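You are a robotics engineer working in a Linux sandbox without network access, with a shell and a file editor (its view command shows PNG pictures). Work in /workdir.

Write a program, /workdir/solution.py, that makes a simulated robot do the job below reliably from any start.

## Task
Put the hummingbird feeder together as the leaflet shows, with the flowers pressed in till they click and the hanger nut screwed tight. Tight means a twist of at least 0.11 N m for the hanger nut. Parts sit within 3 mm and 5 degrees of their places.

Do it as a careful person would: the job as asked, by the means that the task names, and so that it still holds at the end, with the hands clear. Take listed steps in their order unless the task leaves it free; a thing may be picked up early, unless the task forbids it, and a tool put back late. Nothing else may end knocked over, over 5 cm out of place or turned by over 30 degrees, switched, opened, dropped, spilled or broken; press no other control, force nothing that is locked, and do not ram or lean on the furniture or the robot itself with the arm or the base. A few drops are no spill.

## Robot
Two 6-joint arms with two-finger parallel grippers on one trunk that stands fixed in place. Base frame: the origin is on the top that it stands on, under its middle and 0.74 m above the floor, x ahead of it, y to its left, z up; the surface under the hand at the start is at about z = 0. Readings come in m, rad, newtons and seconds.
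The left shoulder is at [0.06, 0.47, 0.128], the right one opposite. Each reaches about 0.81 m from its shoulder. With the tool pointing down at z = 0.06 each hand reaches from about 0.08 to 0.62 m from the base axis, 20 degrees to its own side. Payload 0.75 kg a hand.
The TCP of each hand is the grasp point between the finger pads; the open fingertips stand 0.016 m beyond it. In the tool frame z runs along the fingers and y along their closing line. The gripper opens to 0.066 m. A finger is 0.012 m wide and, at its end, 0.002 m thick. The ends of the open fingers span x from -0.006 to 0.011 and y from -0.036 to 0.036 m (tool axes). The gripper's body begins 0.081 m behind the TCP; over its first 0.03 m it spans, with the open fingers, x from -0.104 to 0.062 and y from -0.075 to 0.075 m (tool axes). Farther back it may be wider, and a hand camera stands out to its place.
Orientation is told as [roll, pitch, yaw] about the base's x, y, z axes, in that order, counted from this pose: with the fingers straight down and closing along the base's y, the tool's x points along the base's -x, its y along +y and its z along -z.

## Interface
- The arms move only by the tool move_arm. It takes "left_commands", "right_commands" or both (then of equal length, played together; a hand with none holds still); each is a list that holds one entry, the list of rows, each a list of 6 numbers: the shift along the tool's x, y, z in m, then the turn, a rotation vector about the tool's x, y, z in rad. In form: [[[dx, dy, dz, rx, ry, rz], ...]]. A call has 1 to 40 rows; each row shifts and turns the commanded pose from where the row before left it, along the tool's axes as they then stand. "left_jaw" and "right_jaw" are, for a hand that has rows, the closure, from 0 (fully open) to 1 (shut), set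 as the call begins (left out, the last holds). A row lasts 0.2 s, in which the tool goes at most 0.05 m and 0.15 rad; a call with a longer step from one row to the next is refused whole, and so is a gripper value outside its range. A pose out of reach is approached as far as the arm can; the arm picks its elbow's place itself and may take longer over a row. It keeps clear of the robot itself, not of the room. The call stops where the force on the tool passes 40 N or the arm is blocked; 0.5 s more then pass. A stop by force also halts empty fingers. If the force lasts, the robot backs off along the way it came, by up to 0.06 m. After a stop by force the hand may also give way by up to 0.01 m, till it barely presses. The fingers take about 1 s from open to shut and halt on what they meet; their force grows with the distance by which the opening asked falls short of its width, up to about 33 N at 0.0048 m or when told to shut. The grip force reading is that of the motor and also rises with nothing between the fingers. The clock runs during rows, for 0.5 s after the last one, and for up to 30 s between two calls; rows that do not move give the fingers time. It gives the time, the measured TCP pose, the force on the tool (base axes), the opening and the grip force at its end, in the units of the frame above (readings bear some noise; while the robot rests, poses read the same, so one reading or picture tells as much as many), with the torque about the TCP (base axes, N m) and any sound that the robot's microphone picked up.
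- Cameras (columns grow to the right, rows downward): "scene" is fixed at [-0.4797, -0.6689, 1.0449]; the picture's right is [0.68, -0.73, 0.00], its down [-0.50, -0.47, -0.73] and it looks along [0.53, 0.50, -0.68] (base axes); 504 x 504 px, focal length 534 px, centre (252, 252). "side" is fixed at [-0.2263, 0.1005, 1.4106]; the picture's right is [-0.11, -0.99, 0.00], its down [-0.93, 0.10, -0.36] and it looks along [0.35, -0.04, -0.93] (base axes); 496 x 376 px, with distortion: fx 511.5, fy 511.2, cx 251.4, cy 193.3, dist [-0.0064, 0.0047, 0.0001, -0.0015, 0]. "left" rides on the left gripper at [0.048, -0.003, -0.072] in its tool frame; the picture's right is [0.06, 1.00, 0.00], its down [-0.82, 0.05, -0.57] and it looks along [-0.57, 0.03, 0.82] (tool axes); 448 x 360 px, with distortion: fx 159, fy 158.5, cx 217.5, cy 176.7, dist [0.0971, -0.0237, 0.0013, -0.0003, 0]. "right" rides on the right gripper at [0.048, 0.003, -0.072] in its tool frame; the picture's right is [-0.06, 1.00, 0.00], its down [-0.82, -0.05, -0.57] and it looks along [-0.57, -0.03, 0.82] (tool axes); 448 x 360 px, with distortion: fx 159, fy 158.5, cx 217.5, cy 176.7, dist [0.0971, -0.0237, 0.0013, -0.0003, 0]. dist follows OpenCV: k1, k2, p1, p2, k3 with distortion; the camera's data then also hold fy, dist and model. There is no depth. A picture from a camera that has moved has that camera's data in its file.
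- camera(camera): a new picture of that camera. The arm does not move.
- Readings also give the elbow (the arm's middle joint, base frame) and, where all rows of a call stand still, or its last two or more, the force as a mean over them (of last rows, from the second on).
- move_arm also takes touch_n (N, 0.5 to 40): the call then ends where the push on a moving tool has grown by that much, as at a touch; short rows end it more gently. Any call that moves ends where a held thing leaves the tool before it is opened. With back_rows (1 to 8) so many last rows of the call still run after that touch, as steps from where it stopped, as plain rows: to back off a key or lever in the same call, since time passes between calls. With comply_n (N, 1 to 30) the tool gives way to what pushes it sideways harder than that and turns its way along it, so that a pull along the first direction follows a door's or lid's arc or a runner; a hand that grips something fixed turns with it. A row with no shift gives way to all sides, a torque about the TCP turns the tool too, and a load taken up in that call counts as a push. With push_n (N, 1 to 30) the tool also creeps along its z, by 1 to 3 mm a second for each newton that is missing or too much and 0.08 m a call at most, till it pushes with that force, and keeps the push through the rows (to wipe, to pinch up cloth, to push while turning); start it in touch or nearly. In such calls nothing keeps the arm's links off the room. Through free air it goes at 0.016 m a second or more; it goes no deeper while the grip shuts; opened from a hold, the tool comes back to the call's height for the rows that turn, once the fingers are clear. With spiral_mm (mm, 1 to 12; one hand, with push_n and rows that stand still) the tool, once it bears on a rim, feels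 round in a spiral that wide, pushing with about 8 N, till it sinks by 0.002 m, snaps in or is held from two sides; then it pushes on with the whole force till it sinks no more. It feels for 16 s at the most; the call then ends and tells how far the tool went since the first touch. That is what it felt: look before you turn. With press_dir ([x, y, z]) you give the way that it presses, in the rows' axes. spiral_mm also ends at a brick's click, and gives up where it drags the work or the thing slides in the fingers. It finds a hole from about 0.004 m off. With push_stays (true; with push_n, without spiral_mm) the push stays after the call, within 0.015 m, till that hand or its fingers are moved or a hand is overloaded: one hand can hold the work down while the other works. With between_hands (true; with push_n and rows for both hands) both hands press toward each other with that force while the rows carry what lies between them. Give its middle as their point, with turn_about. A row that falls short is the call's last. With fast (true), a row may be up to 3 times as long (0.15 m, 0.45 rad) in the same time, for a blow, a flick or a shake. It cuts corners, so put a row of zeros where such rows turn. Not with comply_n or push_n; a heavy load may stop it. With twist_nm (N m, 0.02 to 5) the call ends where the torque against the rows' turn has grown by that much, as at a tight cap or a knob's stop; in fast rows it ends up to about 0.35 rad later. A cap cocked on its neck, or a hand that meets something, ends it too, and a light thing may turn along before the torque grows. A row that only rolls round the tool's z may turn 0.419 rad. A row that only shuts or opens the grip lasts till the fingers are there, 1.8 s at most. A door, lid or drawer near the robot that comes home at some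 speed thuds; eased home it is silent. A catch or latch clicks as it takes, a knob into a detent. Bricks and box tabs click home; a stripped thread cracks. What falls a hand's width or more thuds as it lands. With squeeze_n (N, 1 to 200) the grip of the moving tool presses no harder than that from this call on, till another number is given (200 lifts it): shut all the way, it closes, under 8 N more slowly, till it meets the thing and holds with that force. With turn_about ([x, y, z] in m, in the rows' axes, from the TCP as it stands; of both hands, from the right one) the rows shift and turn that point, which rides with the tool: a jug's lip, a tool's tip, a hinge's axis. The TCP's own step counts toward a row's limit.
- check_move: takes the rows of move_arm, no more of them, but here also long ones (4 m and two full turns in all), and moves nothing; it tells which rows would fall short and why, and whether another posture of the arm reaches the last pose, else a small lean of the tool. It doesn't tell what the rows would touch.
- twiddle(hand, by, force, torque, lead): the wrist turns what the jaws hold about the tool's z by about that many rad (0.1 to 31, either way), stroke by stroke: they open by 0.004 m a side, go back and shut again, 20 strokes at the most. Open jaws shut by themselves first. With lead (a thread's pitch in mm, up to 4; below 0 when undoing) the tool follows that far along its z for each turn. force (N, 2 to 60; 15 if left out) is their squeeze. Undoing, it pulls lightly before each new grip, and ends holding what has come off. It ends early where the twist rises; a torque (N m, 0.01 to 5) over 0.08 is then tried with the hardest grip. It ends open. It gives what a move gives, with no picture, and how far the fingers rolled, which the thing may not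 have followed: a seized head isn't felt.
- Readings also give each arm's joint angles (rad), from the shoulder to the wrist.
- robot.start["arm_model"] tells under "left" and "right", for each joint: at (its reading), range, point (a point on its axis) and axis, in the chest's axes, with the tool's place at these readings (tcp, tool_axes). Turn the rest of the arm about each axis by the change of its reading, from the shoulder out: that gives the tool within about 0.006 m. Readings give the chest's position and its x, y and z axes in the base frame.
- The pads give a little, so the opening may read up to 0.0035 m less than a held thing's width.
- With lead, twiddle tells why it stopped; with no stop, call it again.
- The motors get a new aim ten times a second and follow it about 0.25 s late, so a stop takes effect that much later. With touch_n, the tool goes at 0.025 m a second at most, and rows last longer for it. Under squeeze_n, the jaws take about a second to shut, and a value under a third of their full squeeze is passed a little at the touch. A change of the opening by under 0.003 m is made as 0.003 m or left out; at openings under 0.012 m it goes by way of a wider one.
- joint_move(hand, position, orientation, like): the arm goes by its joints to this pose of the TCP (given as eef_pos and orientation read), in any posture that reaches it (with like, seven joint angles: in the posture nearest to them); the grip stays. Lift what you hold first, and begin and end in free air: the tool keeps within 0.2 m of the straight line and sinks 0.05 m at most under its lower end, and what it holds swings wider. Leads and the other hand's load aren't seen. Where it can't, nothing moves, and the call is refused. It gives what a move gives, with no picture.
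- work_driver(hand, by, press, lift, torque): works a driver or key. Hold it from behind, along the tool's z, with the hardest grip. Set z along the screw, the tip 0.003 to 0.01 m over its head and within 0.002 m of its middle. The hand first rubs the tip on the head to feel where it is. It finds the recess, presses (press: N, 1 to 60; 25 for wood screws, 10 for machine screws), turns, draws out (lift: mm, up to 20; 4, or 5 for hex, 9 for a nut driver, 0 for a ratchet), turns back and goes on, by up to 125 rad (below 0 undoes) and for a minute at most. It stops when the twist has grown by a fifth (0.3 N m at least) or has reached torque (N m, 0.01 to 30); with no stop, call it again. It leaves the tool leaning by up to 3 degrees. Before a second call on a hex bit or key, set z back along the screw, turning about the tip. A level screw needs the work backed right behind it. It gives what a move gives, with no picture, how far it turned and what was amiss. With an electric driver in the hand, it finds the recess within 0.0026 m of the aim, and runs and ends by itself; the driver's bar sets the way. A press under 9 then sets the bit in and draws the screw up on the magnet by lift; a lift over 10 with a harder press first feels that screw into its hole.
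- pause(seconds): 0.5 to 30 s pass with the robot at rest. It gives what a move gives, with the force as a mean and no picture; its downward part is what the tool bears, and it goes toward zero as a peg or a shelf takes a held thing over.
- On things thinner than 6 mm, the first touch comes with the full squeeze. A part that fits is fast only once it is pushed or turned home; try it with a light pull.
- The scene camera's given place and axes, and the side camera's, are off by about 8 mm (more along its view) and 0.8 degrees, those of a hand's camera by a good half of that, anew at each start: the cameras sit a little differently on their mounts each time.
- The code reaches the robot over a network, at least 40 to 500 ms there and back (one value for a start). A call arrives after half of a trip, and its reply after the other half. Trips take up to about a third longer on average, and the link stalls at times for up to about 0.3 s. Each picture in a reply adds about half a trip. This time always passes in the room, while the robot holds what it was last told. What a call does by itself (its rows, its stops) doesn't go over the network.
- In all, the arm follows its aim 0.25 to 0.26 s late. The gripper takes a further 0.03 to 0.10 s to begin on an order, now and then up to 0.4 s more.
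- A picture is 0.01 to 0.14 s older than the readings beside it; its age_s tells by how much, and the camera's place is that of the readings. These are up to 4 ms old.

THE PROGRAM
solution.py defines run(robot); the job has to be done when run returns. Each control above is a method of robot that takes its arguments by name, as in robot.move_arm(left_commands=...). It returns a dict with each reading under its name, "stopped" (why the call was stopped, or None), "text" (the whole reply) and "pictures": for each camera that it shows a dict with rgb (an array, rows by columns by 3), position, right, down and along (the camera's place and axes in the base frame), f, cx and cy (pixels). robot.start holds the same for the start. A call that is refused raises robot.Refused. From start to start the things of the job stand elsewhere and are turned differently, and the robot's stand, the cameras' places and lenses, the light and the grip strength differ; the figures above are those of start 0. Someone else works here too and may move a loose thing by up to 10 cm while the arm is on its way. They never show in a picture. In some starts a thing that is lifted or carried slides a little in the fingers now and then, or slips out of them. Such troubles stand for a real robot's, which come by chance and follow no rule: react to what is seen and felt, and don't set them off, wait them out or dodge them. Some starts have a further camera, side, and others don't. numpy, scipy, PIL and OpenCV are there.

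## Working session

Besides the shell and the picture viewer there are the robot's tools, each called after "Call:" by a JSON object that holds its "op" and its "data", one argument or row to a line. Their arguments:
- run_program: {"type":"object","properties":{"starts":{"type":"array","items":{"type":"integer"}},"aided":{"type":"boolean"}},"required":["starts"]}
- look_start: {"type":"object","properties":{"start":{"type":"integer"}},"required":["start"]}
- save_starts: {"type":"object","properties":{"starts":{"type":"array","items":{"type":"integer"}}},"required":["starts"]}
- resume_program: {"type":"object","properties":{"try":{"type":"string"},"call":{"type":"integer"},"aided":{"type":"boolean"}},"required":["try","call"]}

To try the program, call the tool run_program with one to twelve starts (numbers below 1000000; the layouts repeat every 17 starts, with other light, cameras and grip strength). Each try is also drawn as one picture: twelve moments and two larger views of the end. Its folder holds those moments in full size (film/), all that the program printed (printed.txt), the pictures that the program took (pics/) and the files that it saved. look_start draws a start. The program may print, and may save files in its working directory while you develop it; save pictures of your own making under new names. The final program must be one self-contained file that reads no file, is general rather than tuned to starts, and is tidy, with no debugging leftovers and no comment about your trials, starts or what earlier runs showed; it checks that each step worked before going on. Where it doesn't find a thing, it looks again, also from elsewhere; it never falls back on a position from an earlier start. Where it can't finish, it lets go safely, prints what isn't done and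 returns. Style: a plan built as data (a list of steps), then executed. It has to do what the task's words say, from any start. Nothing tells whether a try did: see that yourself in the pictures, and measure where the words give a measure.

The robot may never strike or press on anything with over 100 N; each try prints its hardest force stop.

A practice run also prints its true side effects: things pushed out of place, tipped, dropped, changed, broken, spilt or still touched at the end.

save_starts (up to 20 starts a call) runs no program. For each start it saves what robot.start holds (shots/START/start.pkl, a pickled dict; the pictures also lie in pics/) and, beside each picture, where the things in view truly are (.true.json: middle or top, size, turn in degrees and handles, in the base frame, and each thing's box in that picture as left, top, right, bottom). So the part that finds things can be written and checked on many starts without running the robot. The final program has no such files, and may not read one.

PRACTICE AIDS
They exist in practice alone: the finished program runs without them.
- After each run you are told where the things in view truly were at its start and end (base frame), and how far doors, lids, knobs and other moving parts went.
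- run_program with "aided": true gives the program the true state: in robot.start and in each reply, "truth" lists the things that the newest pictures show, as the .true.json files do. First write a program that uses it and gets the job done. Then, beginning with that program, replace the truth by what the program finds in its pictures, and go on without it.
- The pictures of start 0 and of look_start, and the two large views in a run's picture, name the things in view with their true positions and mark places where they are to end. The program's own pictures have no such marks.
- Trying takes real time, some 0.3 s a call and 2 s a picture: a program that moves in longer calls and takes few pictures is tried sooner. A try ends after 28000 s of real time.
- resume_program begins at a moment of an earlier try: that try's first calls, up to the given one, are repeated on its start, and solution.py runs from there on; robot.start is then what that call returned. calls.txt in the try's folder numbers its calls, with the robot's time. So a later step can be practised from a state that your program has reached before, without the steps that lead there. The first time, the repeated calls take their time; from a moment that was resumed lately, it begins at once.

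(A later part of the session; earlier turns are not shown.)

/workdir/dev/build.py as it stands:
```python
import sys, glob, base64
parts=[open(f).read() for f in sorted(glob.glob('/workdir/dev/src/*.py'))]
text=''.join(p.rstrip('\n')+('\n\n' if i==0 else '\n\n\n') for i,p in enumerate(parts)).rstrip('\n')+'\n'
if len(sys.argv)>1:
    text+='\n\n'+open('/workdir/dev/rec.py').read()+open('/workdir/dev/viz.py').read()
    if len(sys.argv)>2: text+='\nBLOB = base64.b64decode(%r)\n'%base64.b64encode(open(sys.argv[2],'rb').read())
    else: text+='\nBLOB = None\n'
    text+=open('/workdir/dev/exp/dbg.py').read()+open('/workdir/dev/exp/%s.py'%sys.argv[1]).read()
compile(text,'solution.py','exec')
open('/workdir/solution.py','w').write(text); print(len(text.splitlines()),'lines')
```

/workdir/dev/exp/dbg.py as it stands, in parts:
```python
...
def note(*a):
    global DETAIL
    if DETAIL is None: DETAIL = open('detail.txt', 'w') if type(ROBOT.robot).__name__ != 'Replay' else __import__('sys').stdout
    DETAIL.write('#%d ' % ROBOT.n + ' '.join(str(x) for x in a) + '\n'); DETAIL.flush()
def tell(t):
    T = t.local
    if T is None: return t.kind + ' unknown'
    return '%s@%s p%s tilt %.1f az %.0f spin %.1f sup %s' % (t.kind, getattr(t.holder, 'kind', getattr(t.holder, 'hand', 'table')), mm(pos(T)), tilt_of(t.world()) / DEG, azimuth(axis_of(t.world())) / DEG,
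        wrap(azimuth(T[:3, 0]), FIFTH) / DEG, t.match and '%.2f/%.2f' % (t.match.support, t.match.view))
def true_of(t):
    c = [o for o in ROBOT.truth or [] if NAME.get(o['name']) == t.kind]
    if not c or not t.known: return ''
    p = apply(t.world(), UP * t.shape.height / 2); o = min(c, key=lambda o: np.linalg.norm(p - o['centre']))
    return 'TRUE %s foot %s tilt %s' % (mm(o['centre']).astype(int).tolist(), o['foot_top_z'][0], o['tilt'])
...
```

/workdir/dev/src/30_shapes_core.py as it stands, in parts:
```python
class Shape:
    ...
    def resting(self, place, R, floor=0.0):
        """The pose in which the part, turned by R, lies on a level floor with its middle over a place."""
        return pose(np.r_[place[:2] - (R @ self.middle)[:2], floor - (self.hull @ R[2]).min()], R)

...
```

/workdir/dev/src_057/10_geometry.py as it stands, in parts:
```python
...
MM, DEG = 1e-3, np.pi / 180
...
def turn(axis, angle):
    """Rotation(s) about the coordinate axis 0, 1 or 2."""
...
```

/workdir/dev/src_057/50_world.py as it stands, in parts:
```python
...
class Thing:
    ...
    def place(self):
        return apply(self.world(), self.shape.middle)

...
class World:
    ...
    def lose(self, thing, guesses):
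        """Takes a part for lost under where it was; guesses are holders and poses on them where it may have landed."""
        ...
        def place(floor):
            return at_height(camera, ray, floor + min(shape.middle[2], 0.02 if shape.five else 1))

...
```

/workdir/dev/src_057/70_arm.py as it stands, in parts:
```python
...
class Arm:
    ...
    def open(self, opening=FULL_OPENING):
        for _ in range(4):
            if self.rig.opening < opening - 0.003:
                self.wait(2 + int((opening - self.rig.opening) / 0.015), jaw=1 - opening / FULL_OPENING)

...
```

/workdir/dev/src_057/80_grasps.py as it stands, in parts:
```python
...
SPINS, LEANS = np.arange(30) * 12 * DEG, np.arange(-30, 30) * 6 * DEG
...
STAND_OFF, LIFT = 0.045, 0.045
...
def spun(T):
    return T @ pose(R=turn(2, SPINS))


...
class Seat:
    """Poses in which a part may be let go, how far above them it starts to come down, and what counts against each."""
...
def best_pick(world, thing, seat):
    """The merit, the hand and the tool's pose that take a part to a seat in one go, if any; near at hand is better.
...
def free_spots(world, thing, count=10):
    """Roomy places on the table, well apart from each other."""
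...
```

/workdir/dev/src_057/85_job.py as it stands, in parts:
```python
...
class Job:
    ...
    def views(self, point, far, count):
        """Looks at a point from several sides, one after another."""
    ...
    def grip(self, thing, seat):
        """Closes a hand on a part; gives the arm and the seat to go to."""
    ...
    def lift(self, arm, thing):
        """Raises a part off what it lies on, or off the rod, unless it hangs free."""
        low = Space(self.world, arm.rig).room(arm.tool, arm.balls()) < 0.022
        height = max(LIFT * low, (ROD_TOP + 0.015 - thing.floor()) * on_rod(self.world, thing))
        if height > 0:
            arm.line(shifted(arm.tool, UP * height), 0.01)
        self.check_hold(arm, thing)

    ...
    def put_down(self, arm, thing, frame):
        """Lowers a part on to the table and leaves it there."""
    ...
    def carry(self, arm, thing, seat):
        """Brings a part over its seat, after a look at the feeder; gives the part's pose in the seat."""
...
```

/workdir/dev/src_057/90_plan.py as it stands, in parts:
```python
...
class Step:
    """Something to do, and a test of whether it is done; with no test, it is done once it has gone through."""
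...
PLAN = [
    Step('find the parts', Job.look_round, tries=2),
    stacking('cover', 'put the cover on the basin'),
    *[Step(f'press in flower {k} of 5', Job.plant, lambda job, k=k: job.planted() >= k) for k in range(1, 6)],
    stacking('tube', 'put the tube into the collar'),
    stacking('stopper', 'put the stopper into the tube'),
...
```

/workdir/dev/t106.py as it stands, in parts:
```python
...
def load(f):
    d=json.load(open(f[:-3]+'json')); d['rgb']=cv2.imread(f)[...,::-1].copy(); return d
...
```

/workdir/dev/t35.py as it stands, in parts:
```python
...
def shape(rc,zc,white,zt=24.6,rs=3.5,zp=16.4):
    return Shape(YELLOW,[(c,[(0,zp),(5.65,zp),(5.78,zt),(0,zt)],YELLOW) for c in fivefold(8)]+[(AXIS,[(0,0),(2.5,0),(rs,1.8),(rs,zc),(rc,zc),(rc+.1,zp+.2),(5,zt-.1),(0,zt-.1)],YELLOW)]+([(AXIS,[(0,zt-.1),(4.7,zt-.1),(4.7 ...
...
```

```bash
cd /workdir/dev; cat > t108.py <<'EOF'
import pickle,sys,numpy as np
for tag in sys.argv[1:]:
    R=pickle.load(open('/tmp/st_%s.pkl'%tag,'rb')); A=np.array([r[2:] for r in R],float)
    tilt,far,el,s0,f0,v0,r0,s1,f1,v1,r1=A.T
    j0=s0*f0*(v0>0.45); j1=s1*f1*(v1>0.45)
    for flipped in (0,1):
      for lo,hi in ((0,.17),(.17,.28),(.28,.45)):
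        for vlo,vhi in ((0.8,1.1),(0.3,0.8)):
            k=((tilt>90)==flipped)&(far>lo)&(far<=hi)&(np.minimum(v0,v1)>vlo)&(np.minimum(v0,v1)<=vhi)&(np.maximum(j0,j1)>0.5)
            if k.any(): print(tag,'flipped' if flipped else 'upright','range',lo,hi,'view>',vlo,'n',k.sum(),'j0 q',np.quantile(j0[k],[.02,.1,.5]).round(2),'j1 q',np.quantile(j1[k],[.1,.5,.9,.98]).round(2),'j1>j0: %d'%(j1[k]>j0[k]).sum(),'ring1',np.nanquantile(r1[k],[.1,.5,.9]).round(2))
EOF
python3 t108.py old new; python3 build.py flip
```

```text
old upright range 0 0.17 view> 0.8 n 38 j0 q [0.78 0.91 0.96] j1 q [0.83 0.9  0.94 0.96] j1>j0: 3 ring1 [0.01 0.03 0.07]
old upright range 0 0.17 view> 0.3 n 5 j0 q [0.71 0.77 0.92] j1 q [0.59 0.66 0.83 0.85] j1>j0: 0 ring1 [0.   0.04 0.15]
old upright range 0.17 0.28 view> 0.8 n 42 j0 q [0.6  0.66 0.84] j1 q [0.49 0.71 0.87 0.91] j1>j0: 9 ring1 [0.   0.12 0.25]
old upright range 0.17 0.28 view> 0.3 n 38 j0 q [0.   0.28 0.71] j1 q [0.4  0.61 0.88 0.91] j1>j0: 13 ring1 [0.  0.  0.2]
old upright range 0.28 0.45 view> 0.8 n 206 j0 q [0.52 0.69 0.86] j1 q [0.56 0.78 0.9  0.93] j1>j0: 49 ring1 [0.  0.3 0.5]
old upright range 0.28 0.45 view> 0.3 n 81 j0 q [0.   0.14 0.77] j1 q [0.48 0.78 1.   1.  ] j1>j0: 34 ring1 [0.  0.2 0.5]
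new upright range 0 0.17 view> 0.8 n 38 j0 q [0.78 0.91 0.96] j1 q [0.75 0.86 0.94 0.95] j1>j0: 0 ring1 [0.   0.02 0.06]
new upright range 0 0.17 view> 0.3 n 5 j0 q [0.71 0.77 0.92] j1 q [0.53 0.57 0.71 0.71] j1>j0: 0 ring1 [0.   0.04 0.15]
new upright range 0.17 0.28 view> 0.8 n 44 j0 q [0.54 0.65 0.84] j1 q [0.38 0.59 0.75 0.77] j1>j0: 0 ring1 [0.   0.12 0.25]
new upright range 0.17 0.28 view> 0.3 n 34 j0 q [0.   0.44 0.72] j1 q [0.   0.5  0.76 0.79] j1>j0: 4 ring1 [0.   0.   0.18]
new upright range 0.28 0.45 view> 0.8 n 210 j0 q [0.56 0.7  0.87] j1 q [0.48 0.65 0.9  1.  ] j1>j0: 18 ring1 [0.   0.33 0.62]
new upright range 0.28 0.45 view> 0.3 n 66 j0 q [0.   0.54 0.79] j1 q [0.31 0.63 0.91 0.99] j1>j0: 13 ring1 [0.   0.16 0.62]
2739 lines
```

Call:
{"op": "run_program", "data": {
  "starts": [218,206,211,214,220],
  "aided": true
}}

```text
start 218: the program ran to its end; ended at 563 s after 304 calls; force stops 0; side effects: none; picture: runs/060_start218/film.png
truly, at the start (base frame, m): feeder basin middle [0.355, 0.059, 0.097], turned -90.0 degrees; feeder cover middle [0.249, 0.387, 0.014], turned -109.0 degrees; nectar tube middle [0.174, 0.105, 0.043], turned -93.0 degrees; tube stopper middle [0.175, 0.219, 0.009], turned -107.0 degrees; rain shade middle [0.414, -0.165, 0.021], turned -85.0 degrees; ant moat middle [0.443, -0.336, 0.011], turned 32.0 degrees; feeding flower middle [0.164, 0.038, 0.013], turned -19.0 degrees; feeding flower middle [0.483, -0.017, 0.013], turned -157.0 degrees; feeding flower middle [0.27, -0.357, 0.013], turned -131.0 degrees; feeding flower middle [0.367, -0.279, 0.013], turned 13.0 degrees; feeding flower middle [0.181, -0.026, 0.013], turned -131.0 degrees; hanger nut middle [0.049, -0.192, 0.014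], turned -43.0 degrees; flower rack middle [0.26, -0.135, 0.011], turned -90.0 degrees; leaflet middle [0.601, 0.264, 0.133], turned -102.0 degrees
truly, at the end (base frame, m): feeder basin middle [0.356, 0.059, 0.097], turned -90.0 degrees; feeder cover middle [0.356, 0.059, 0.033], turned -90.0 degrees; nectar tube middle [0.356, 0.059, 0.074], turned -47.0 degrees; tube stopper middle [0.355, 0.059, 0.118], turned -137.0 degrees; rain shade middle [0.356, 0.06, 0.14], turned -86.0 degrees; ant moat middle [0.443, -0.336, 0.011], turned 32.0 degrees; feeding flower middle [0.164, 0.038, 0.013], turned -19.0 degrees; feeding flower middle [0.483, -0.017, 0.013], turned -157.0 degrees; feeding flower middle [0.27, -0.357, 0.013], turned -131.0 degrees; feeding flower middle [0.367, -0.279, 0.013], turned 13.0 degrees; feeding flower middle [0.181, -0.026, 0.013], turned -131.0 degrees; hanger nut middle [0.049, -0.192, 0.014], turned -43.0 degrees; flower rack middle [0.26, -0.135, 0.011], turned -90.0 degrees; leaflet middle [0.601, 0.264, 0.133], turned -102.0 degrees
flipped TRUE [242, 128, 9] foot 0.0 tilt 0
Not seen in place: moat, flower, flower, flower, flower, flower, nut

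start 206: the program ran to its end; ended at 488 s after 314 calls; force stops 0; side effects: none; picture: runs/060_start206/film.png
truly, at the start (base frame, m): feeder basin middle [0.287, 0.017, 0.097], turned -161.0 degrees; feeder cover middle [0.219, 0.345, 0.014], turned 105.0 degrees; nectar tube middle [0.16, 0.188, 0.043], turned -91.0 degrees; tube stopper middle [0.401, 0.265, 0.009], turned 75.0 degrees; rain shade middle [0.373, -0.202, 0.021], turned -177.0 degrees; ant moat middle [0.038, -0.301, 0.011], turned 105.0 degrees; feeding flower middle [0.302, -0.409, 0.013], turned -107.0 degrees; feeding flower middle [0.321, -0.49, 0.013], turned -35.0 degrees; feeding flower middle [0.122, -0.247, 0.013], turned -5.0 degrees; feeding flower middle [0.11, -0.328, 0.013], turned 92.0 degrees; feeding flower middle [0.251, -0.498, 0.013], turned 71.0 degrees; hanger nut middle [0.238, -0.442, 0.014], turned -28.0 degrees; flower rack middle [0.21, -0.235, 0.011], turned -90.0 degrees; leaflet middle [0.595, 0.149, 0.133], turned -87.0 degrees
truly, at the end (base frame, m): feeder basin middle [0.287, 0.017, 0.097], turned -161.0 degrees; feeder cover middle [0.288, 0.017, 0.033], turned 127.0 degrees; nectar tube middle [0.288, 0.018, 0.074], turned -50.0 degrees; tube stopper middle [0.288, 0.018, 0.118], turned 31.0 degrees; rain shade middle [0.287, 0.017, 0.14], turned 156.0 degrees; ant moat middle [0.038, -0.301, 0.011], turned 105.0 degrees; feeding flower middle [0.302, -0.409, 0.013], turned -107.0 degrees; feeding flower middle [0.321, -0.49, 0.013], turned -35.0 degrees; feeding flower middle [0.122, -0.247, 0.013], turned -5.0 degrees; feeding flower middle [0.11, -0.328, 0.013], turned 92.0 degrees; feeding flower middle [0.251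, -0.498, 0.013], turned 71.0 degrees; hanger nut middle [0.238, -0.442, 0.014], turned -28.0 degrees; flower rack middle [0.21, -0.235, 0.011], turned -90.0 degrees; leaflet middle [0.595, 0.149, 0.133], turned -87.0 degrees
flipped TRUE [113, 37, 9] foot 0.0 tilt 0
Not seen in place: moat, flower, flower, flower, flower, flower, nut

start 211: the program ran to its end; ended at 442 s after 299 calls; force stops 0; side effects: none; picture: runs/060_start211/film.png
truly, at the start (base frame, m): feeder basin middle [0.37, 0.02, 0.097], turned -95.0 degrees; feeder cover middle [0.439, 0.382, 0.014], turned -1.0 degrees; nectar tube middle [0.398, 0.229, 0.043], turned -170.0 degrees; tube stopper middle [0.269, 0.39, 0.009], turned -156.0 degrees; rain shade middle [0.457, -0.182, 0.021], turned 89.0 degrees; ant moat middle [0.275, -0.33, 0.011], turned 90.0 degrees; feeding flower middle [0.12, -0.224, 0.013], turned 36.0 degrees; feeding flower middle [0.269, -0.254, 0.013], turned -105.0 degrees; feeding flower middle [0.217, -0.392, 0.013], turned -69.0 degrees; feeding flower middle [0.207, -0.002, 0.013], turned -2.0 degrees; feeding flower middle [0.454, -0.316, 0.013], turned 66.0 degrees; hanger nut middle [0.346, -0.449, 0.014], turned -56.0 degrees; flower rack middle [0.202, -0.173, 0.011], turned -75.0 degrees; leaflet middle [0.644, 0.142, 0.133], turned -88.0 degrees
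truly, at the end (base frame, m): feeder basin middle [0.369, 0.02, 0.097], turned -95.0 degrees; feeder cover middle [0.369, 0.022, 0.033], turned -24.0 degrees; nectar tube middle [0.369, 0.022, 0.074], turned -157.0 degrees; tube stopper middle [0.37, 0.022, 0.118], turned 132.0 degrees; rain shade middle [0.37, 0.022, 0.14], turned 72.0 degrees; ant moat middle [0.275, -0.33, 0.011], turned 90.0 degrees; feeding flower middle [0.12, -0.224, 0.013], turned 36.0 degrees; feeding flower middle [0.269, -0.254, 0.013], turned -105.0 degrees; feeding flower middle [0.217, -0.392, 0.013], turned -69.0 degrees; feeding flower middle [0.207, -0.002, 0.013], turned -2.0 degrees; feeding flower middle [0.454, -0.316, 0.013], turned 66.0 degrees; hanger nut middle [0.346, -0.449, 0.014], turned -56.0 degrees; flower rack middle [0.202, -0.173, 0.011], turned -75.0 degrees; leaflet middle [0.644, 0.142, 0.133], turned -88.0 degrees
flipped TRUE [183, 58, 9] foot 0.0 tilt 0
Not seen in place: moat, flower, flower, flower, flower, flower, nut

start 214: the program ran to its end; ended at 458 s after 295 calls; force stops 0; side effects: none; picture: runs/060_start214/film.png
truly, at the start (base frame, m): feeder basin middle [0.351, 0.037, 0.097], turned -99.0 degrees; feeder cover middle [0.224, 0.286, 0.014], turned -3.0 degrees; nectar tube middle [0.475, 0.333, 0.043], turned 176.0 degrees; tube stopper middle [0.325, 0.453, 0.009], turned 12.0 degrees; rain shade middle [0.392, -0.18, 0.021], turned 95.0 degrees; ant moat middle [0.168, -0.344, 0.011], turned 53.0 degrees; feeding flower middle [0.177, 0.173, 0.013], turned 7.0 degrees; feeding flower middle [0.201, -0.414, 0.013], turned 99.0 degrees; feeding flower middle [0.209, -0.074, 0.013], turned -24.0 degrees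; feeding flower middle [0.27, -0.421, 0.013], turned 92.0 degrees; feeding flower middle [0.511, -0.109, 0.013], turned -74.0 degrees; hanger nut middle [0.096, -0.282, 0.014], turned 108.0 degrees; flower rack middle [0.26, -0.185, 0.011], turned -90.0 degrees; leaflet middle [0.63, 0.159, 0.133], turned -92.0 degrees
truly, at the end (base frame, m): feeder basin middle [0.352, 0.037, 0.097], turned -99.0 degrees; feeder cover middle [0.352, 0.037, 0.033], turned 118.0 degrees; nectar tube middle [0.352, 0.037, 0.074], turned 125.0 degrees; tube stopper middle [0.352, 0.038, 0.118], turned 8.0 degrees; rain shade middle [0.352, 0.038, 0.14], turned 151.0 degrees; ant moat middle [0.168, -0.344, 0.011], turned 53.0 degrees; feeding flower middle [0.177, 0.173, 0.013], turned 7.0 degrees; feeding flower middle [0.201, -0.414, 0.013], turned 99.0 degrees; feeding flower middle [0.209, -0.074, 0.013], turned -24.0 degrees; feeding flower middle [0.27, -0.421, 0.013], turned 92.0 degrees; feeding flower middle [0.511, -0.109, 0.013], turned -74.0 degrees; hanger nut middle [0.096, -0.282, 0.014], turned 108.0 degrees; flower rack middle [0.26, -0.185, 0.011], turned -90.0 degrees; leaflet middle [0.63, 0.159, 0.133], turned -92.0 degrees
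flipped TRUE [106, -184, 9] foot 0.0 tilt 0
Not seen in place: moat, flower, flower, flower, flower, flower, nut

start 220: the program ran to its end; ended at 576 s after 295 calls; force stops 0; side effects: none; picture: runs/060_start220/film.png
truly, at the start (base frame, m): feeder basin middle [0.41, 0.121, 0.097], turned -94.0 degrees; feeder cover middle [0.241, 0.33, 0.014], turned 26.0 degrees; nectar tube middle [0.418, 0.279, 0.043], turned -121.0 degrees; tube stopper middle [0.442, 0.459, 0.009], turned -69.0 degrees; rain shade middle [0.5, -0.111, 0.021], turned 97.0 degrees; ant moat middle [0.14, -0.344, 0.011], turned -89.0 degrees; feeding flower middle [0.165, 0.159, 0.013], turned 173.0 degrees; feeding flower middle [0.265, 0.148, 0.013], turned -67.0 degrees; feeding flower middle [0.459, -0.265, 0.013], turned -125.0 degrees; feeding flower middle [0.277, -0.33, 0.013], turned 52.0 degrees; feeding flower middle [0.189, -0.061, 0.013], turned -173.0 degrees; hanger nut middle [0.39, -0.301, 0.014], turned -33.0 degrees; flower rack middle [0.26, -0.085, 0.011], turned -90.0 degrees; leaflet middle [0.629, 0.3, 0.133], turned -92.0 degrees
truly, at the end (base frame, m): feeder basin middle [0.41, 0.123, 0.097], turned -93.0 degrees; feeder cover middle [0.41, 0.123, 0.033], turned -166.0 degrees; nectar tube middle [0.41, 0.123, 0.074], turned -128.0 degrees; tube stopper middle [0.41, 0.123, 0.118], turned -62.0 degrees; rain shade middle [0.41, 0.123, 0.14], turned 80.0 degrees; ant moat middle [0.14, -0.344, 0.011], turned -89.0 degrees; feeding flower middle [0.152, 0.142, 0.013], turned -173.0 degrees; feeding flower middle [0.265, 0.148, 0.013], turned -67.0 degrees; feeding flower middle [0.459, -0.265, 0.013], turned -125.0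 degrees; feeding flower middle [0.189, -0.061, 0.013], turned -173.0 degrees; hanger nut middle [0.39, -0.301, 0.014], turned -33.0 degrees; flower rack middle [0.26, -0.085, 0.011], turned -90.0 degrees; leaflet middle [0.629, 0.3, 0.133], turned -92.0 degrees
flipped TRUE [178, 188, 9] foot 0.0 tilt 0
Not seen in place: moat, flower, flower, flower, flower, flower, nut
```

```bash
cd /workdir/dev; python3 build.py >/dev/null; for s in 218 206 211 214 220; do grep -E "APPROACH stopper|PUT|FLIPPED|VIEW|LEFT stopper|SETBACK" ../runs/060_start$s/detail.txt | sed -E 's/az -?[0-9]+ spin -?[0-9.]+ //; s/stopper@table //' | cut -c1-125; echo; done
```

```text
#152 APPROACH p[170.8 220.2  17. ] tilt 180.0 sup 0.23/1.00 TRUE [175, 219, 9] foot 0.0 tilt 0 left pitch -54 final False q [
#170 PUT p[200.5 138.3   0. ] tilt 0.0 sup 0.00/1.00 TRUE [242, 128, 9] foot 0.0 tilt 0
#170 FLIPPED p[200.5 138.3   0. ] tilt 0.0 sup 0.00/1.00 TRUE [242, 128, 9] foot 0.0 tilt 0
#173 VIEW 0.17 p[239.3 129.2   0. ] tilt 0.0 sup 0.89/1.00 TRUE [242, 128, 9] foot 0.0 tilt 0
#176 VIEW 0.17 p[239.2 129.3   0. ] tilt 0.0 sup 0.88/1.00 TRUE [242, 128, 9] foot 0.0 tilt 0
#179 VIEW 0.17 p[239.2 129.2   0. ] tilt 0.0 sup 0.94/1.00 TRUE [242, 128, 9] foot 0.0 tilt 0
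#182 VIEW 0.17 p[239.2 129.5   0.1] tilt 0.0 sup 0.69/0.98 TRUE [242, 128, 9] foot 0.0 tilt 0
#185 VIEW 0.24 p[239.2 129.5   0.1] tilt 0.0 sup 0.71/1.00 TRUE [242, 128, 9] foot 0.0 tilt 0
#189 VIEW 0.24 p[239.1 129.5   0.2] tilt 0.0 sup 0.93/1.00 TRUE [242, 128, 9] foot 0.0 tilt 0
#192 VIEW 0.24 p[239.3 129.4   0.2] tilt 0.0 sup 0.83/1.00 TRUE [242, 128, 9] foot 0.0 tilt 0
#195 VIEW 0.24 p[239.2 129.4   0.2] tilt 0.0 sup 0.99/1.00 TRUE [242, 128, 9] foot 0.0 tilt 0
#198 VIEW 0.32 p[239.2 129.4   0.2] tilt 0.0 sup 0.92/1.00 TRUE [242, 128, 9] foot 0.0 tilt 0
#201 VIEW 0.32 p[239.3 129.4   0.2] tilt 0.0 sup 0.78/1.00 TRUE [242, 128, 9] foot 0.0 tilt 0
#205 VIEW 0.32 p[239.4 129.2   0.3] tilt 0.0 sup 0.80/1.00 TRUE [242, 128, 9] foot 0.0 tilt 0
#208 VIEW 0.32 p[239.5 129.2   0.3] tilt 0.0 sup 1.00/1.00 TRUE [242, 128, 9] foot 0.0 tilt 0
#214 APPROACH p[239.5 129.3   0.3] tilt 0.0 sup 0.94/1.00 TRUE [242, 128, 9] foot 0.0 tilt 0 left pitch 36 final True q [-1.4
#259 LEFT stopper@basin p[  0.1  -0.9 110.1] tilt 0.2 sup 0.90/0.91 TRUE [356, 59, 118] foot 0.109 tilt 0

#159 APPROACH p[409.  255.8  17. ] tilt 180.0 sup 0.28/1.00 TRUE [401, 265, 9] foot 0.0 tilt 0 left pitch -54 final False q [
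#177 PUT p[139.9  77.3   0. ] tilt 0.0 sup 0.00/1.00 TRUE [113, 37, 9] foot 0.0 tilt 0
#177 FLIPPED p[139.9  77.3   0. ] tilt 0.0 sup 0.00/1.00 TRUE [113, 37, 9] foot 0.0 tilt 0
#180 VIEW 0.17 p[117.6  32.8   0. ] tilt 0.0 sup 0.98/1.00 TRUE [113, 37, 9] foot 0.0 tilt 0
#183 VIEW 0.17 p[117.6  32.5   0. ] tilt 0.0 sup 0.88/1.00 TRUE [113, 37, 9] foot 0.0 tilt 0
#187 VIEW 0.17 p[117.6  32.5   0. ] tilt 0.0 sup 1.00/1.00 TRUE [113, 37, 9] foot 0.0 tilt 0
#190 VIEW 0.17 p[117.4  32.6   0.1] tilt 0.0 sup 0.95/0.91 TRUE [113, 37, 9] foot 0.0 tilt 0
#193 VIEW 0.24 p[117.3  32.7   0.1] tilt 0.0 sup 1.00/1.00 TRUE [113, 37, 9] foot 0.0 tilt 0
#196 VIEW 0.24 p[117.4  32.8   0.1] tilt 0.0 sup 0.97/1.00 TRUE [113, 37, 9] foot 0.0 tilt 0
#201 VIEW 0.24 p[117.4  32.6   0.1] tilt 0.0 sup 0.93/1.00 TRUE [113, 37, 9] foot 0.0 tilt 0
#205 VIEW 0.24 p[117.4  32.8   0.1] tilt 0.0 sup 0.99/1.00 TRUE [113, 37, 9] foot 0.0 tilt 0
#208 VIEW 0.32 p[117.4  32.9   0.1] tilt 0.0 sup 0.92/1.00 TRUE [113, 37, 9] foot 0.0 tilt 0
#211 VIEW 0.32 p[117.4  32.8   0.1] tilt 0.0 sup 0.88/1.00 TRUE [113, 37, 9] foot 0.0 tilt 0
#215 VIEW 0.32 p[117.4  32.9   0.2] tilt 0.0 sup 0.90/1.00 TRUE [113, 37, 9] foot 0.0 tilt 0
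#218 VIEW 0.32 p[117.4  32.9   0.2] tilt 0.0 sup 0.92/1.00 TRUE [113, 37, 9] foot 0.0 tilt 0
#222 APPROACH p[117.4  32.8   0.2] tilt 0.0 sup 0.97/1.00 TRUE [113, 37, 9] foot 0.0 tilt 0 right pitch 30 final True q [1.17
#271 LEFT stopper@basin p[  0.2   0.4 110.7] tilt 0.4 sup 0.93/0.86 TRUE [288, 18, 118] foot 0.109 tilt 0

#158 APPROACH p[275.9 386.5  17. ] tilt 180.0 sup 0.33/1.00 TRUE [269, 390, 9] foot 0.0 tilt 0 left pitch -54 final False q [
#175 PUT p[220.3  98.7   0. ] tilt 0.0 sup 0.00/1.00 TRUE [183, 58, 9] foot 0.0 tilt 0
#175 FLIPPED p[220.3  98.7   0. ] tilt 0.0 sup 0.00/1.00 TRUE [183, 58, 9] foot 0.0 tilt 0
#178 VIEW 0.17 p[181.8  55.4   0. ] tilt 0.0 sup 0.98/1.00 TRUE [183, 58, 9] foot 0.0 tilt 0
#181 VIEW 0.17 p[181.7  55.5   0. ] tilt 0.0 sup 0.98/0.81 TRUE [183, 58, 9] foot 0.0 tilt 0
#184 VIEW 0.17 p[181.8  55.4   0. ] tilt 0.0 sup 0.86/1.00 TRUE [183, 58, 9] foot 0.0 tilt 0
#187 VIEW 0.17 p[181.7  55.4   0. ] tilt 0.0 sup 0.95/0.92 TRUE [183, 58, 9] foot 0.0 tilt 0
#190 VIEW 0.24 p[181.6  55.4   0.1] tilt 0.0 sup 0.96/1.00 TRUE [183, 58, 9] foot 0.0 tilt 0
#193 VIEW 0.24 p[181.7  55.4   0.1] tilt 0.0 sup 1.00/1.00 TRUE [183, 58, 9] foot 0.0 tilt 0
#196 VIEW 0.24 p[181.7  55.4   0.1] tilt 0.0 sup 0.98/1.00 TRUE [183, 58, 9] foot 0.0 tilt 0
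#199 VIEW 0.24 p[181.6  55.4   0.1] tilt 0.0 sup 1.00/1.00 TRUE [183, 58, 9] foot 0.0 tilt 0
#202 VIEW 0.32 p[181.6  55.4   0.1] tilt 0.0 sup 1.00/1.00 TRUE [183, 58, 9] foot 0.0 tilt 0
#205 VIEW 0.32 p[181.6  55.4   0.1] tilt 0.0 sup 0.86/1.00 TRUE [183, 58, 9] foot 0.0 tilt 0
#209 VIEW 0.32 p[181.5  55.6   0.1] tilt 0.0 sup 0.78/1.00 TRUE [183, 58, 9] foot 0.0 tilt 0
#212 VIEW 0.32 p[181.6  55.6   0.1] tilt 0.0 sup 0.92/1.00 TRUE [183, 58, 9] foot 0.0 tilt 0
#216 APPROACH p[181.6  55.6   0.1] tilt 0.0 sup 0.98/1.00 TRUE [183, 58, 9] foot 0.0 tilt 0 right pitch 36 final True q [1.11
#260 LEFT stopper@basin p[  0.7  -0.4 109.7] tilt 0.2 sup 0.87/0.93 TRUE [369, 21, 118] foot 0.109 tilt 0

#150 APPROACH p[318.4 457.8  17. ] tilt 180.0 sup 0.24/1.00 TRUE [325, 453, 9] foot 0.0 tilt 0 left pitch -54 final False q [
#170 PUT p[ 140.5 -142.9    0. ] tilt 0.0 sup 0.00/1.00 TRUE [106, -184, 9] foot 0.0 tilt 0
#170 FLIPPED p[ 140.5 -142.9    0. ] tilt 0.0 sup 0.00/1.00 TRUE [106, -184, 9] foot 0.0 tilt 0
#173 VIEW 0.17 p[ 106.7 -182.3    0. ] tilt 0.0 sup 1.00/1.00 TRUE [106, -184, 9] foot 0.0 tilt 0
#178 VIEW 0.17 p[ 106.1 -182.6    0. ] tilt 0.0 sup 1.00/1.00 TRUE [106, -184, 9] foot 0.0 tilt 0
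#181 VIEW 0.17 p[ 106.7 -182.6    0.1] tilt 0.0 sup 0.79/1.00 TRUE [106, -184, 9] foot 0.0 tilt 0
#184 VIEW 0.17 p[ 106.7 -182.6    0.1] tilt 0.0 sup 0.93/0.91 TRUE [106, -184, 9] foot 0.0 tilt 0
#187 VIEW 0.24 p[ 106.8 -182.6    0.1] tilt 0.0 sup 0.97/1.00 TRUE [106, -184, 9] foot 0.0 tilt 0
#190 VIEW 0.24 p[ 106.8 -182.7    0.1] tilt 0.0 sup 1.00/1.00 TRUE [106, -184, 9] foot 0.0 tilt 0
#193 VIEW 0.24 p[ 106.7 -182.7    0.1] tilt 0.0 sup 0.95/1.00 TRUE [106, -184, 9] foot 0.0 tilt 0
#196 VIEW 0.24 p[ 106.7 -182.7    0.1] tilt 0.0 sup 0.74/1.00 TRUE [106, -184, 9] foot 0.0 tilt 0
#199 VIEW 0.32 p[ 106.7 -182.7    0.1] tilt 0.0 sup 0.83/1.00 TRUE [106, -184, 9] foot 0.0 tilt 0
#202 VIEW 0.32 p[ 106.7 -182.7    0.1] tilt 0.0 sup 1.00/1.00 TRUE [106, -184, 9] foot 0.0 tilt 0
#205 VIEW 0.32 p[ 106.6 -182.8    0.1] tilt 0.0 sup 1.00/1.00 TRUE [106, -184, 9] foot 0.0 tilt 0
#208 VIEW 0.32 p[ 106.7 -182.8    0.1] tilt 0.0 sup 0.80/1.00 TRUE [106, -184, 9] foot 0.0 tilt 0
#212 APPROACH p[ 106.8 -182.8    0.1] tilt 0.0 sup 0.97/1.00 TRUE [106, -184, 9] foot 0.0 tilt 0 right pitch 36 final True q 
#251 LEFT stopper@basin p[  0.8   0.6 110.1] tilt 0.1 sup 0.89/0.91 TRUE [352, 38, 118] foot 0.109 tilt 0

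#154 APPROACH p[444.9 458.9  17. ] tilt 180.0 sup 0.29/1.00 TRUE [442, 459, 9] foot 0.0 tilt 0 left pitch -54 final False q [
#172 PUT p[219.6 217.9   0. ] tilt 0.0 sup 0.00/1.00 TRUE [178, 188, 9] foot 0.0 tilt 0
#172 FLIPPED p[219.6 217.9   0. ] tilt 0.0 sup 0.00/1.00 TRUE [178, 188, 9] foot 0.0 tilt 0
#175 VIEW 0.17 p[179.6 186.3   0. ] tilt 0.0 sup 1.00/1.00 TRUE [178, 188, 9] foot 0.0 tilt 0
#178 VIEW 0.17 p[179.9 186.4   0.1] tilt 0.0 sup 0.88/0.97 TRUE [178, 188, 9] foot 0.0 tilt 0
#181 VIEW 0.17 p[180.1 186.4   0.1] tilt 0.0 sup 0.86/1.00 TRUE [178, 188, 9] foot 0.0 tilt 0
#184 VIEW 0.17 p[180.1 186.3   0.1] tilt 0.0 sup 0.91/0.92 TRUE [178, 188, 9] foot 0.0 tilt 0
#187 VIEW 0.24 p[180.1 186.3   0.1] tilt 0.0 sup 0.97/1.00 TRUE [178, 188, 9] foot 0.0 tilt 0
#190 VIEW 0.24 p[180.1 186.4   0.1] tilt 0.0 sup 0.97/1.00 TRUE [178, 188, 9] foot 0.0 tilt 0
#193 VIEW 0.24 p[180.1 186.4   0.1] tilt 0.0 sup 0.76/1.00 TRUE [178, 188, 9] foot 0.0 tilt 0
#196 VIEW 0.24 p[180.3 186.3   0.1] tilt 0.0 sup 0.97/1.00 TRUE [178, 188, 9] foot 0.0 tilt 0
#199 VIEW 0.32 p[180.3 186.2   0.1] tilt 0.0 sup 0.97/1.00 TRUE [178, 188, 9] foot 0.0 tilt 0
#202 VIEW 0.32 p[180.3 186.2   0.1] tilt 0.0 sup 0.92/1.00 TRUE [178, 188, 9] foot 0.0 tilt 0
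#205 VIEW 0.32 p[180.3 186.3   0.1] tilt 0.0 sup 1.00/1.00 TRUE [178, 188, 9] foot 0.0 tilt 0
#208 VIEW 0.32 p[179.9 186.6   0.1] tilt 0.0 sup 1.00/1.00 TRUE [178, 188, 9] foot 0.0 tilt 0
#213 APPROACH p[179.9 186.6   0.1] tilt 0.0 sup 0.98/1.00 TRUE [178, 188, 9] foot 0.0 tilt 0 left pitch 36 final True q [-0.8
#257 LEFT stopper@basin p[  0.5  -0.1 109.8] tilt 0.3 sup 0.88/0.91 TRUE [411, 123, 118] foot 0.109 tilt 0
```

```bash
cd /workdir/dev; cat > exp/flip.py <<'EOF'

def flip(job):
    W = job.world; st = W['stopper']
    seats = [Seat(spun(st.shape.resting(spot, turn(2, s) @ turn(1, 104 * DEG))), LIFT, False) for spot in free_spots(W, st, 5) for s in SPINS[::5]]
    seat = max(seats, key=lambda seat: best_pick(W, st, seat)[0])
    arm, target = job.grip(st, seat); job.lift(arm, st)
    job.put_down(arm, st, job.carry(arm, st, seat))
    note('FLIPPED', tell(st), true_of(st)); print('flipped', true_of(st))
    W.lose(st, [])
    for far in (0.17, 0.24, 0.32):
        for arm in job.views(st.place(), far, 4): note('VIEW', far, tell(st), true_of(st))
PLAN[:] = [PLAN[0], PLAN[1], PLAN[7], Step('flip', flip, tries=2, needed=False), PLAN[8], PLAN[9]]
PLAN[-1].tries = 1
EOF
python3 build.py flip
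```

```text
2733 lines
```

Call:
{"op": "run_program", "data": {
  "starts": [218,206,211,214],
  "aided": true
}}

```text
start 218: the program ran to its end; ended at 547 s after 311 calls; force stops 0; side effects: none; picture: runs/061_start218/film.png
truly, at the start (base frame, m): feeder basin middle [0.355, 0.059, 0.097], turned -90.0 degrees; feeder cover middle [0.249, 0.387, 0.014], turned -109.0 degrees; nectar tube middle [0.174, 0.105, 0.043], turned -93.0 degrees; tube stopper middle [0.175, 0.219, 0.009], turned -107.0 degrees; rain shade middle [0.414, -0.165, 0.021], turned -85.0 degrees; ant moat middle [0.443, -0.336, 0.011], turned 32.0 degrees; feeding flower middle [0.164, 0.038, 0.013], turned -19.0 degrees; feeding flower middle [0.483, -0.017, 0.013], turned -157.0 degrees; feeding flower middle [0.27, -0.357, 0.013], turned -131.0 degrees; feeding flower middle [0.367, -0.279, 0.013], turned 13.0 degrees; feeding flower middle [0.181, -0.026, 0.013], turned -131.0 degrees; hanger nut middle [0.049, -0.192, 0.014], turned -43.0 degrees; flower rack middle [0.26, -0.135, 0.011], turned -90.0 degrees; leaflet middle [0.601, 0.264, 0.133], turned -102.0 degrees
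truly, at the end (base frame, m): feeder basin middle [0.355, 0.06, 0.097], turned -90.0 degrees; feeder cover middle [0.355, 0.061, 0.033], turned -90.0 degrees; nectar tube middle [0.355, 0.061, 0.074], turned -53.0 degrees; tube stopper middle [0.355, 0.061, 0.118], turned -137.0 degrees; rain shade middle [0.355, 0.061, 0.14], turned -137.0 degrees; ant moat middle [0.443, -0.336, 0.011], turned 32.0 degrees; feeding flower middle [0.164, 0.038, 0.013], turned -19.0 degrees; feeding flower middle [0.483, -0.017, 0.013], turned -157.0 degrees; feeding flower middle [0.27, -0.357, 0.013], turned -131.0 degrees; feeding flower middle [0.367, -0.279, 0.013], turned 13.0 degrees; feeding flower middle [0.181, -0.026, 0.013], turned -131.0 degrees; hanger nut middle [0.049, -0.192, 0.014], turned -43.0 degrees; flower rack middle [0.26, -0.135, 0.011], turned -90.0 degrees; leaflet middle [0.601, 0.264, 0.133], turned -102.0 degrees
flipped TRUE [169, 102, 9] foot 0.0 tilt 0
Not seen in place: moat, flower, flower, flower, flower, flower, nut

start 206: the program ran to its end; ended at 511 s after 324 calls; force stops 0; side effects: none; picture: runs/061_start206/film.png
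truly, at the start (base frame, m): feeder basin middle [0.287, 0.017, 0.097], turned -161.0 degrees; feeder cover middle [0.219, 0.345, 0.014], turned 105.0 degrees; nectar tube middle [0.16, 0.188, 0.043], turned -91.0 degrees; tube stopper middle [0.401, 0.265, 0.009], turned 75.0 degrees; rain shade middle [0.373, -0.202, 0.021], turned -177.0 degrees; ant moat middle [0.038, -0.301, 0.011], turned 105.0 degrees; feeding flower middle [0.302, -0.409, 0.013], turned -107.0 degrees; feeding flower middle [0.321, -0.49, 0.013], turned -35.0 degrees; feeding flower middle [0.122, -0.247, 0.013], turned -5.0 degrees; feeding flower middle [0.11, -0.328, 0.013], turned 92.0 degrees; feeding flower middle [0.251, -0.498, 0.013], turned 71.0 degrees; hanger nut middle [0.238, -0.442, 0.014], turned -28.0 degrees; flower rack middle [0.21, -0.235, 0.011], turned -90.0 degrees; leaflet middle [0.595, 0.149, 0.133], turned -87.0 degrees
truly, at the end (base frame, m): feeder basin middle [0.286, 0.017, 0.097], turned -161.0 degrees; feeder cover middle [0.287, 0.016, 0.033], turned -161.0 degrees; nectar tube middle [0.287, 0.016, 0.074], turned -126.0 degrees; tube stopper middle [0.287, 0.016, 0.118], turned -137.0 degrees; rain shade middle [0.287, 0.016, 0.14], turned 179.0 degrees; ant moat middle [0.038, -0.301, 0.011], turned 105.0 degrees; feeding flower middle [0.302, -0.409, 0.013], turned -107.0 degrees; feeding flower middle [0.321, -0.49, 0.013], turned -35.0 degrees; feeding flower middle [0.122, -0.247, 0.013], turned -5.0 degrees; feeding flower middle [0.11, -0.328, 0.013], turned 92.0 degrees; feeding flower middle [0.251, -0.498, 0.013], turned 71.0 degrees; hanger nut middle [0.238, -0.442, 0.014], turned -28.0 degrees; flower rack middle [0.21, -0.235,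 0.011], turned -90.0 degrees; leaflet middle [0.595, 0.149, 0.133], turned -87.0 degrees
flipped TRUE [228, 154, 9] foot 0.0 tilt 0
Not seen in place: moat, flower, flower, flower, flower, flower, nut

start 211: the program ran to its end; ended at 451 s after 305 calls; force stops 0; side effects: none; picture: runs/061_start211/film.png
truly, at the start (base frame, m): feeder basin middle [0.37, 0.02, 0.097], turned -95.0 degrees; feeder cover middle [0.439, 0.382, 0.014], turned -1.0 degrees; nectar tube middle [0.398, 0.229, 0.043], turned -170.0 degrees; tube stopper middle [0.269, 0.39, 0.009], turned -156.0 degrees; rain shade middle [0.457, -0.182, 0.021], turned 89.0 degrees; ant moat middle [0.275, -0.33, 0.011], turned 90.0 degrees; feeding flower middle [0.12, -0.224, 0.013], turned 36.0 degrees; feeding flower middle [0.269, -0.254, 0.013], turned -105.0 degrees; feeding flower middle [0.217, -0.392, 0.013], turned -69.0 degrees; feeding flower middle [0.207, -0.002, 0.013], turned -2.0 degrees; feeding flower middle [0.454, -0.316, 0.013], turned 66.0 degrees; hanger nut middle [0.346, -0.449, 0.014], turned -56.0 degrees; flower rack middle [0.202, -0.173, 0.011], turned -75.0 degrees; leaflet middle [0.644, 0.142, 0.133], turned -88.0 degrees
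truly, at the end (base frame, m): feeder basin middle [0.369, 0.019, 0.097], turned -95.0 degrees; feeder cover middle [0.37, 0.02, 0.033], turned -23.0 degrees; nectar tube middle [0.369, 0.02, 0.074], turned -154.0 degrees; tube stopper middle [0.369, 0.02, 0.118], turned -16.0 degrees; rain shade middle [0.369, 0.02, 0.14], turned 103.0 degrees; ant moat middle [0.275, -0.33, 0.011], turned 90.0 degrees; feeding flower middle [0.12, -0.224, 0.013], turned 36.0 degrees; feeding flower middle [0.269, -0.254, 0.013], turned -105.0 degrees; feeding flower middle [0.217, -0.392, 0.013], turned -69.0 degrees; feeding flower middle [0.207, -0.002, 0.013], turned -2.0 degrees; feeding flower middle [0.454, -0.316, 0.013], turned 66.0 degrees; hanger nut middle [0.346, -0.449, 0.014], turned -56.0 degrees; flower rack middle [0.202, -0.173, 0.011], turned -75.0 degrees; leaflet middle [0.644, 0.142, 0.133], turned -88.0 degrees
flipped TRUE [307, 159, 9] foot 0.0 tilt 0
Not seen in place: moat, flower, flower, flower, flower, flower, nut

start 214: the program ran to its end; ended at 439 s after 291 calls; force stops 0; side effects: none; picture: runs/061_start214/film.png
truly, at the start (base frame, m): feeder basin middle [0.351, 0.037, 0.097], turned -99.0 degrees; feeder cover middle [0.224, 0.286, 0.014], turned -3.0 degrees; nectar tube middle [0.475, 0.333, 0.043], turned 176.0 degrees; tube stopper middle [0.325, 0.453, 0.009], turned 12.0 degrees; rain shade middle [0.392, -0.18, 0.021], turned 95.0 degrees; ant moat middle [0.168, -0.344, 0.011], turned 53.0 degrees; feeding flower middle [0.177, 0.173, 0.013], turned 7.0 degrees; feeding flower middle [0.201, -0.414, 0.013], turned 99.0 degrees; feeding flower middle [0.209, -0.074, 0.013], turned -24.0 degrees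; feeding flower middle [0.27, -0.421, 0.013], turned 92.0 degrees; feeding flower middle [0.511, -0.109, 0.013], turned -74.0 degrees; hanger nut middle [0.096, -0.282, 0.014], turned 108.0 degrees; flower rack middle [0.26, -0.185, 0.011], turned -90.0 degrees; leaflet middle [0.63, 0.159, 0.133], turned -92.0 degrees
truly, at the end (base frame, m): feeder basin middle [0.352, 0.038, 0.097], turned -99.0 degrees; feeder cover middle [0.352, 0.039, 0.033], turned 117.0 degrees; nectar tube middle [0.352, 0.039, 0.074], turned 124.0 degrees; tube stopper middle [0.352, 0.04, 0.118], turned -57.0 degrees; rain shade middle [0.352, 0.04, 0.14], turned 56.0 degrees; ant moat middle [0.168, -0.344, 0.011], turned 53.0 degrees; feeding flower middle [0.177, 0.173, 0.013], turned 7.0 degrees; feeding flower middle [0.201, -0.414, 0.013], turned 99.0 degrees; feeding flower middle [0.209, -0.074, 0.013], turned -24.0 degrees; feeding flower middle [0.27, -0.421, 0.013], turned 92.0 degrees; feeding flower middle [0.511, -0.109, 0.013], turned -74.0 degrees; hanger nut middle [0.096, -0.282, 0.014], turned 108.0 degrees; flower rack middle [0.26, -0.185, 0.011], turned -90.0 degrees; leaflet middle [0.63, 0.159, 0.133], turned -92.0 degrees
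flipped TRUE [129, 48, 9] foot 0.0 tilt 0
Not seen in place: moat, flower, flower, flower, flower, flower, nut
```

```bash
cd /workdir; ls; ls dev | head -150; wc -l dev/src/*.py; diff -r dev/src dev/src_057
```

```text
dev
pics
runs
shots
solution.py
start0
aims.py
at.py
ba.py
batch.py
bfit.pkl
bfit.py
bfit2.pkl
bfit2.py
build.py
cam0.pkl
common.py
cp.bin
cp.py
cp2.bin
d.py
e.py
e1.py
e_wrap.py
exp
explib.py
final_040.py
final_051.py
final_057.py
g1.png
g2.png
g3.png
grab.py
grav.py
kfit.py
kin.py
lib.py
meas0.py
mksnaps.py
moves.py
o1.txt
o2.txt
rec.py
replay.py
rp.py
sfm.py
sheet.py
sn.py
snaps
src
src_027
src_030
src_032
src_036
src_039
src_042
src_043
src_047
src_048
src_050
src_051
src_055
src_057
src_a
st.py
sub.py
t1.py
t10.py
t100.py
t101.py
t102.py
t103.py
t104.py
t105.py
t106.py
t107.py
t108.py
t11.py
t12.py
t13.py
t14.py
t15.py
t16.py
t17.py
t2.py
t20.py
t21.py
t22.py
t23.py
t24.py
t25.py
t26.py
t27.py
t28.py
t29.py
t3.py
t30.py
t31.py
t32.py
t33.py
t34.py
t35.py
t36.py
t37.py
t38.py
t39.py
t4.py
t40.py
t41.py
t42.py
t43.py
t44.py
t45.py
t46.py
t47.py
t48.py
t49.py
t5.py
t50.py
t51.py
t52.py
t53.py
t54.py
t55.py
t56.py
t57.py
t6.py
t60.py
t61.py
t62.py
t63.py
t64.py
t65.py
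t66.py
t67.py
t68.py
t69.py
t7.py
t70.py
t71.py
t72.py
t73.py
t74.py
t75.py
t76.py
t77.py
t78.py
t79.py
t8.py
t80.py
t81.py
t82.py
t83.py
t9.py
t90.py
t91.py
    16 dev/src/00_head.py
   123 dev/src/10_geometry.py
    62 dev/src/20_kinematics.py
     9 dev/src/29_shapes_head.py
   138 dev/src/30_shapes_core.py
    36 dev/src/31_shapes.py
   169 dev/src/40_picture.py
   160 dev/src/45_match.py
   491 dev/src/50_world.py
   182 dev/src/60_space.py
   232 dev/src/70_arm.py
    90 dev/src/75_survey.py
   290 dev/src/80_grasps.py
   510 dev/src/85_job.py
    60 dev/src/90_plan.py
  2568 total
diff -r dev/src/30_shapes_core.py dev/src_057/30_shapes_core.py
108c108
<             if unit(eye - P.mean(0))[2] * (1 if z else -1) > 0.3 and r * MM > 1.2 * pixel:
---
>             if unit(eye - P.mean(0))[2] > 0.3 and r * MM > 1.2 * pixel:
diff -r dev/src/31_shapes.py dev/src_057/31_shapes.py
17c17
<                      marks=[(AXIS, 3.65, z, HOLE, WHITE) for z in (0, 17)], rests=[0, 180]),
---
>                      marks=[(AXIS, 3.65, 17, HOLE, WHITE)], rests=[0, 180]),
```

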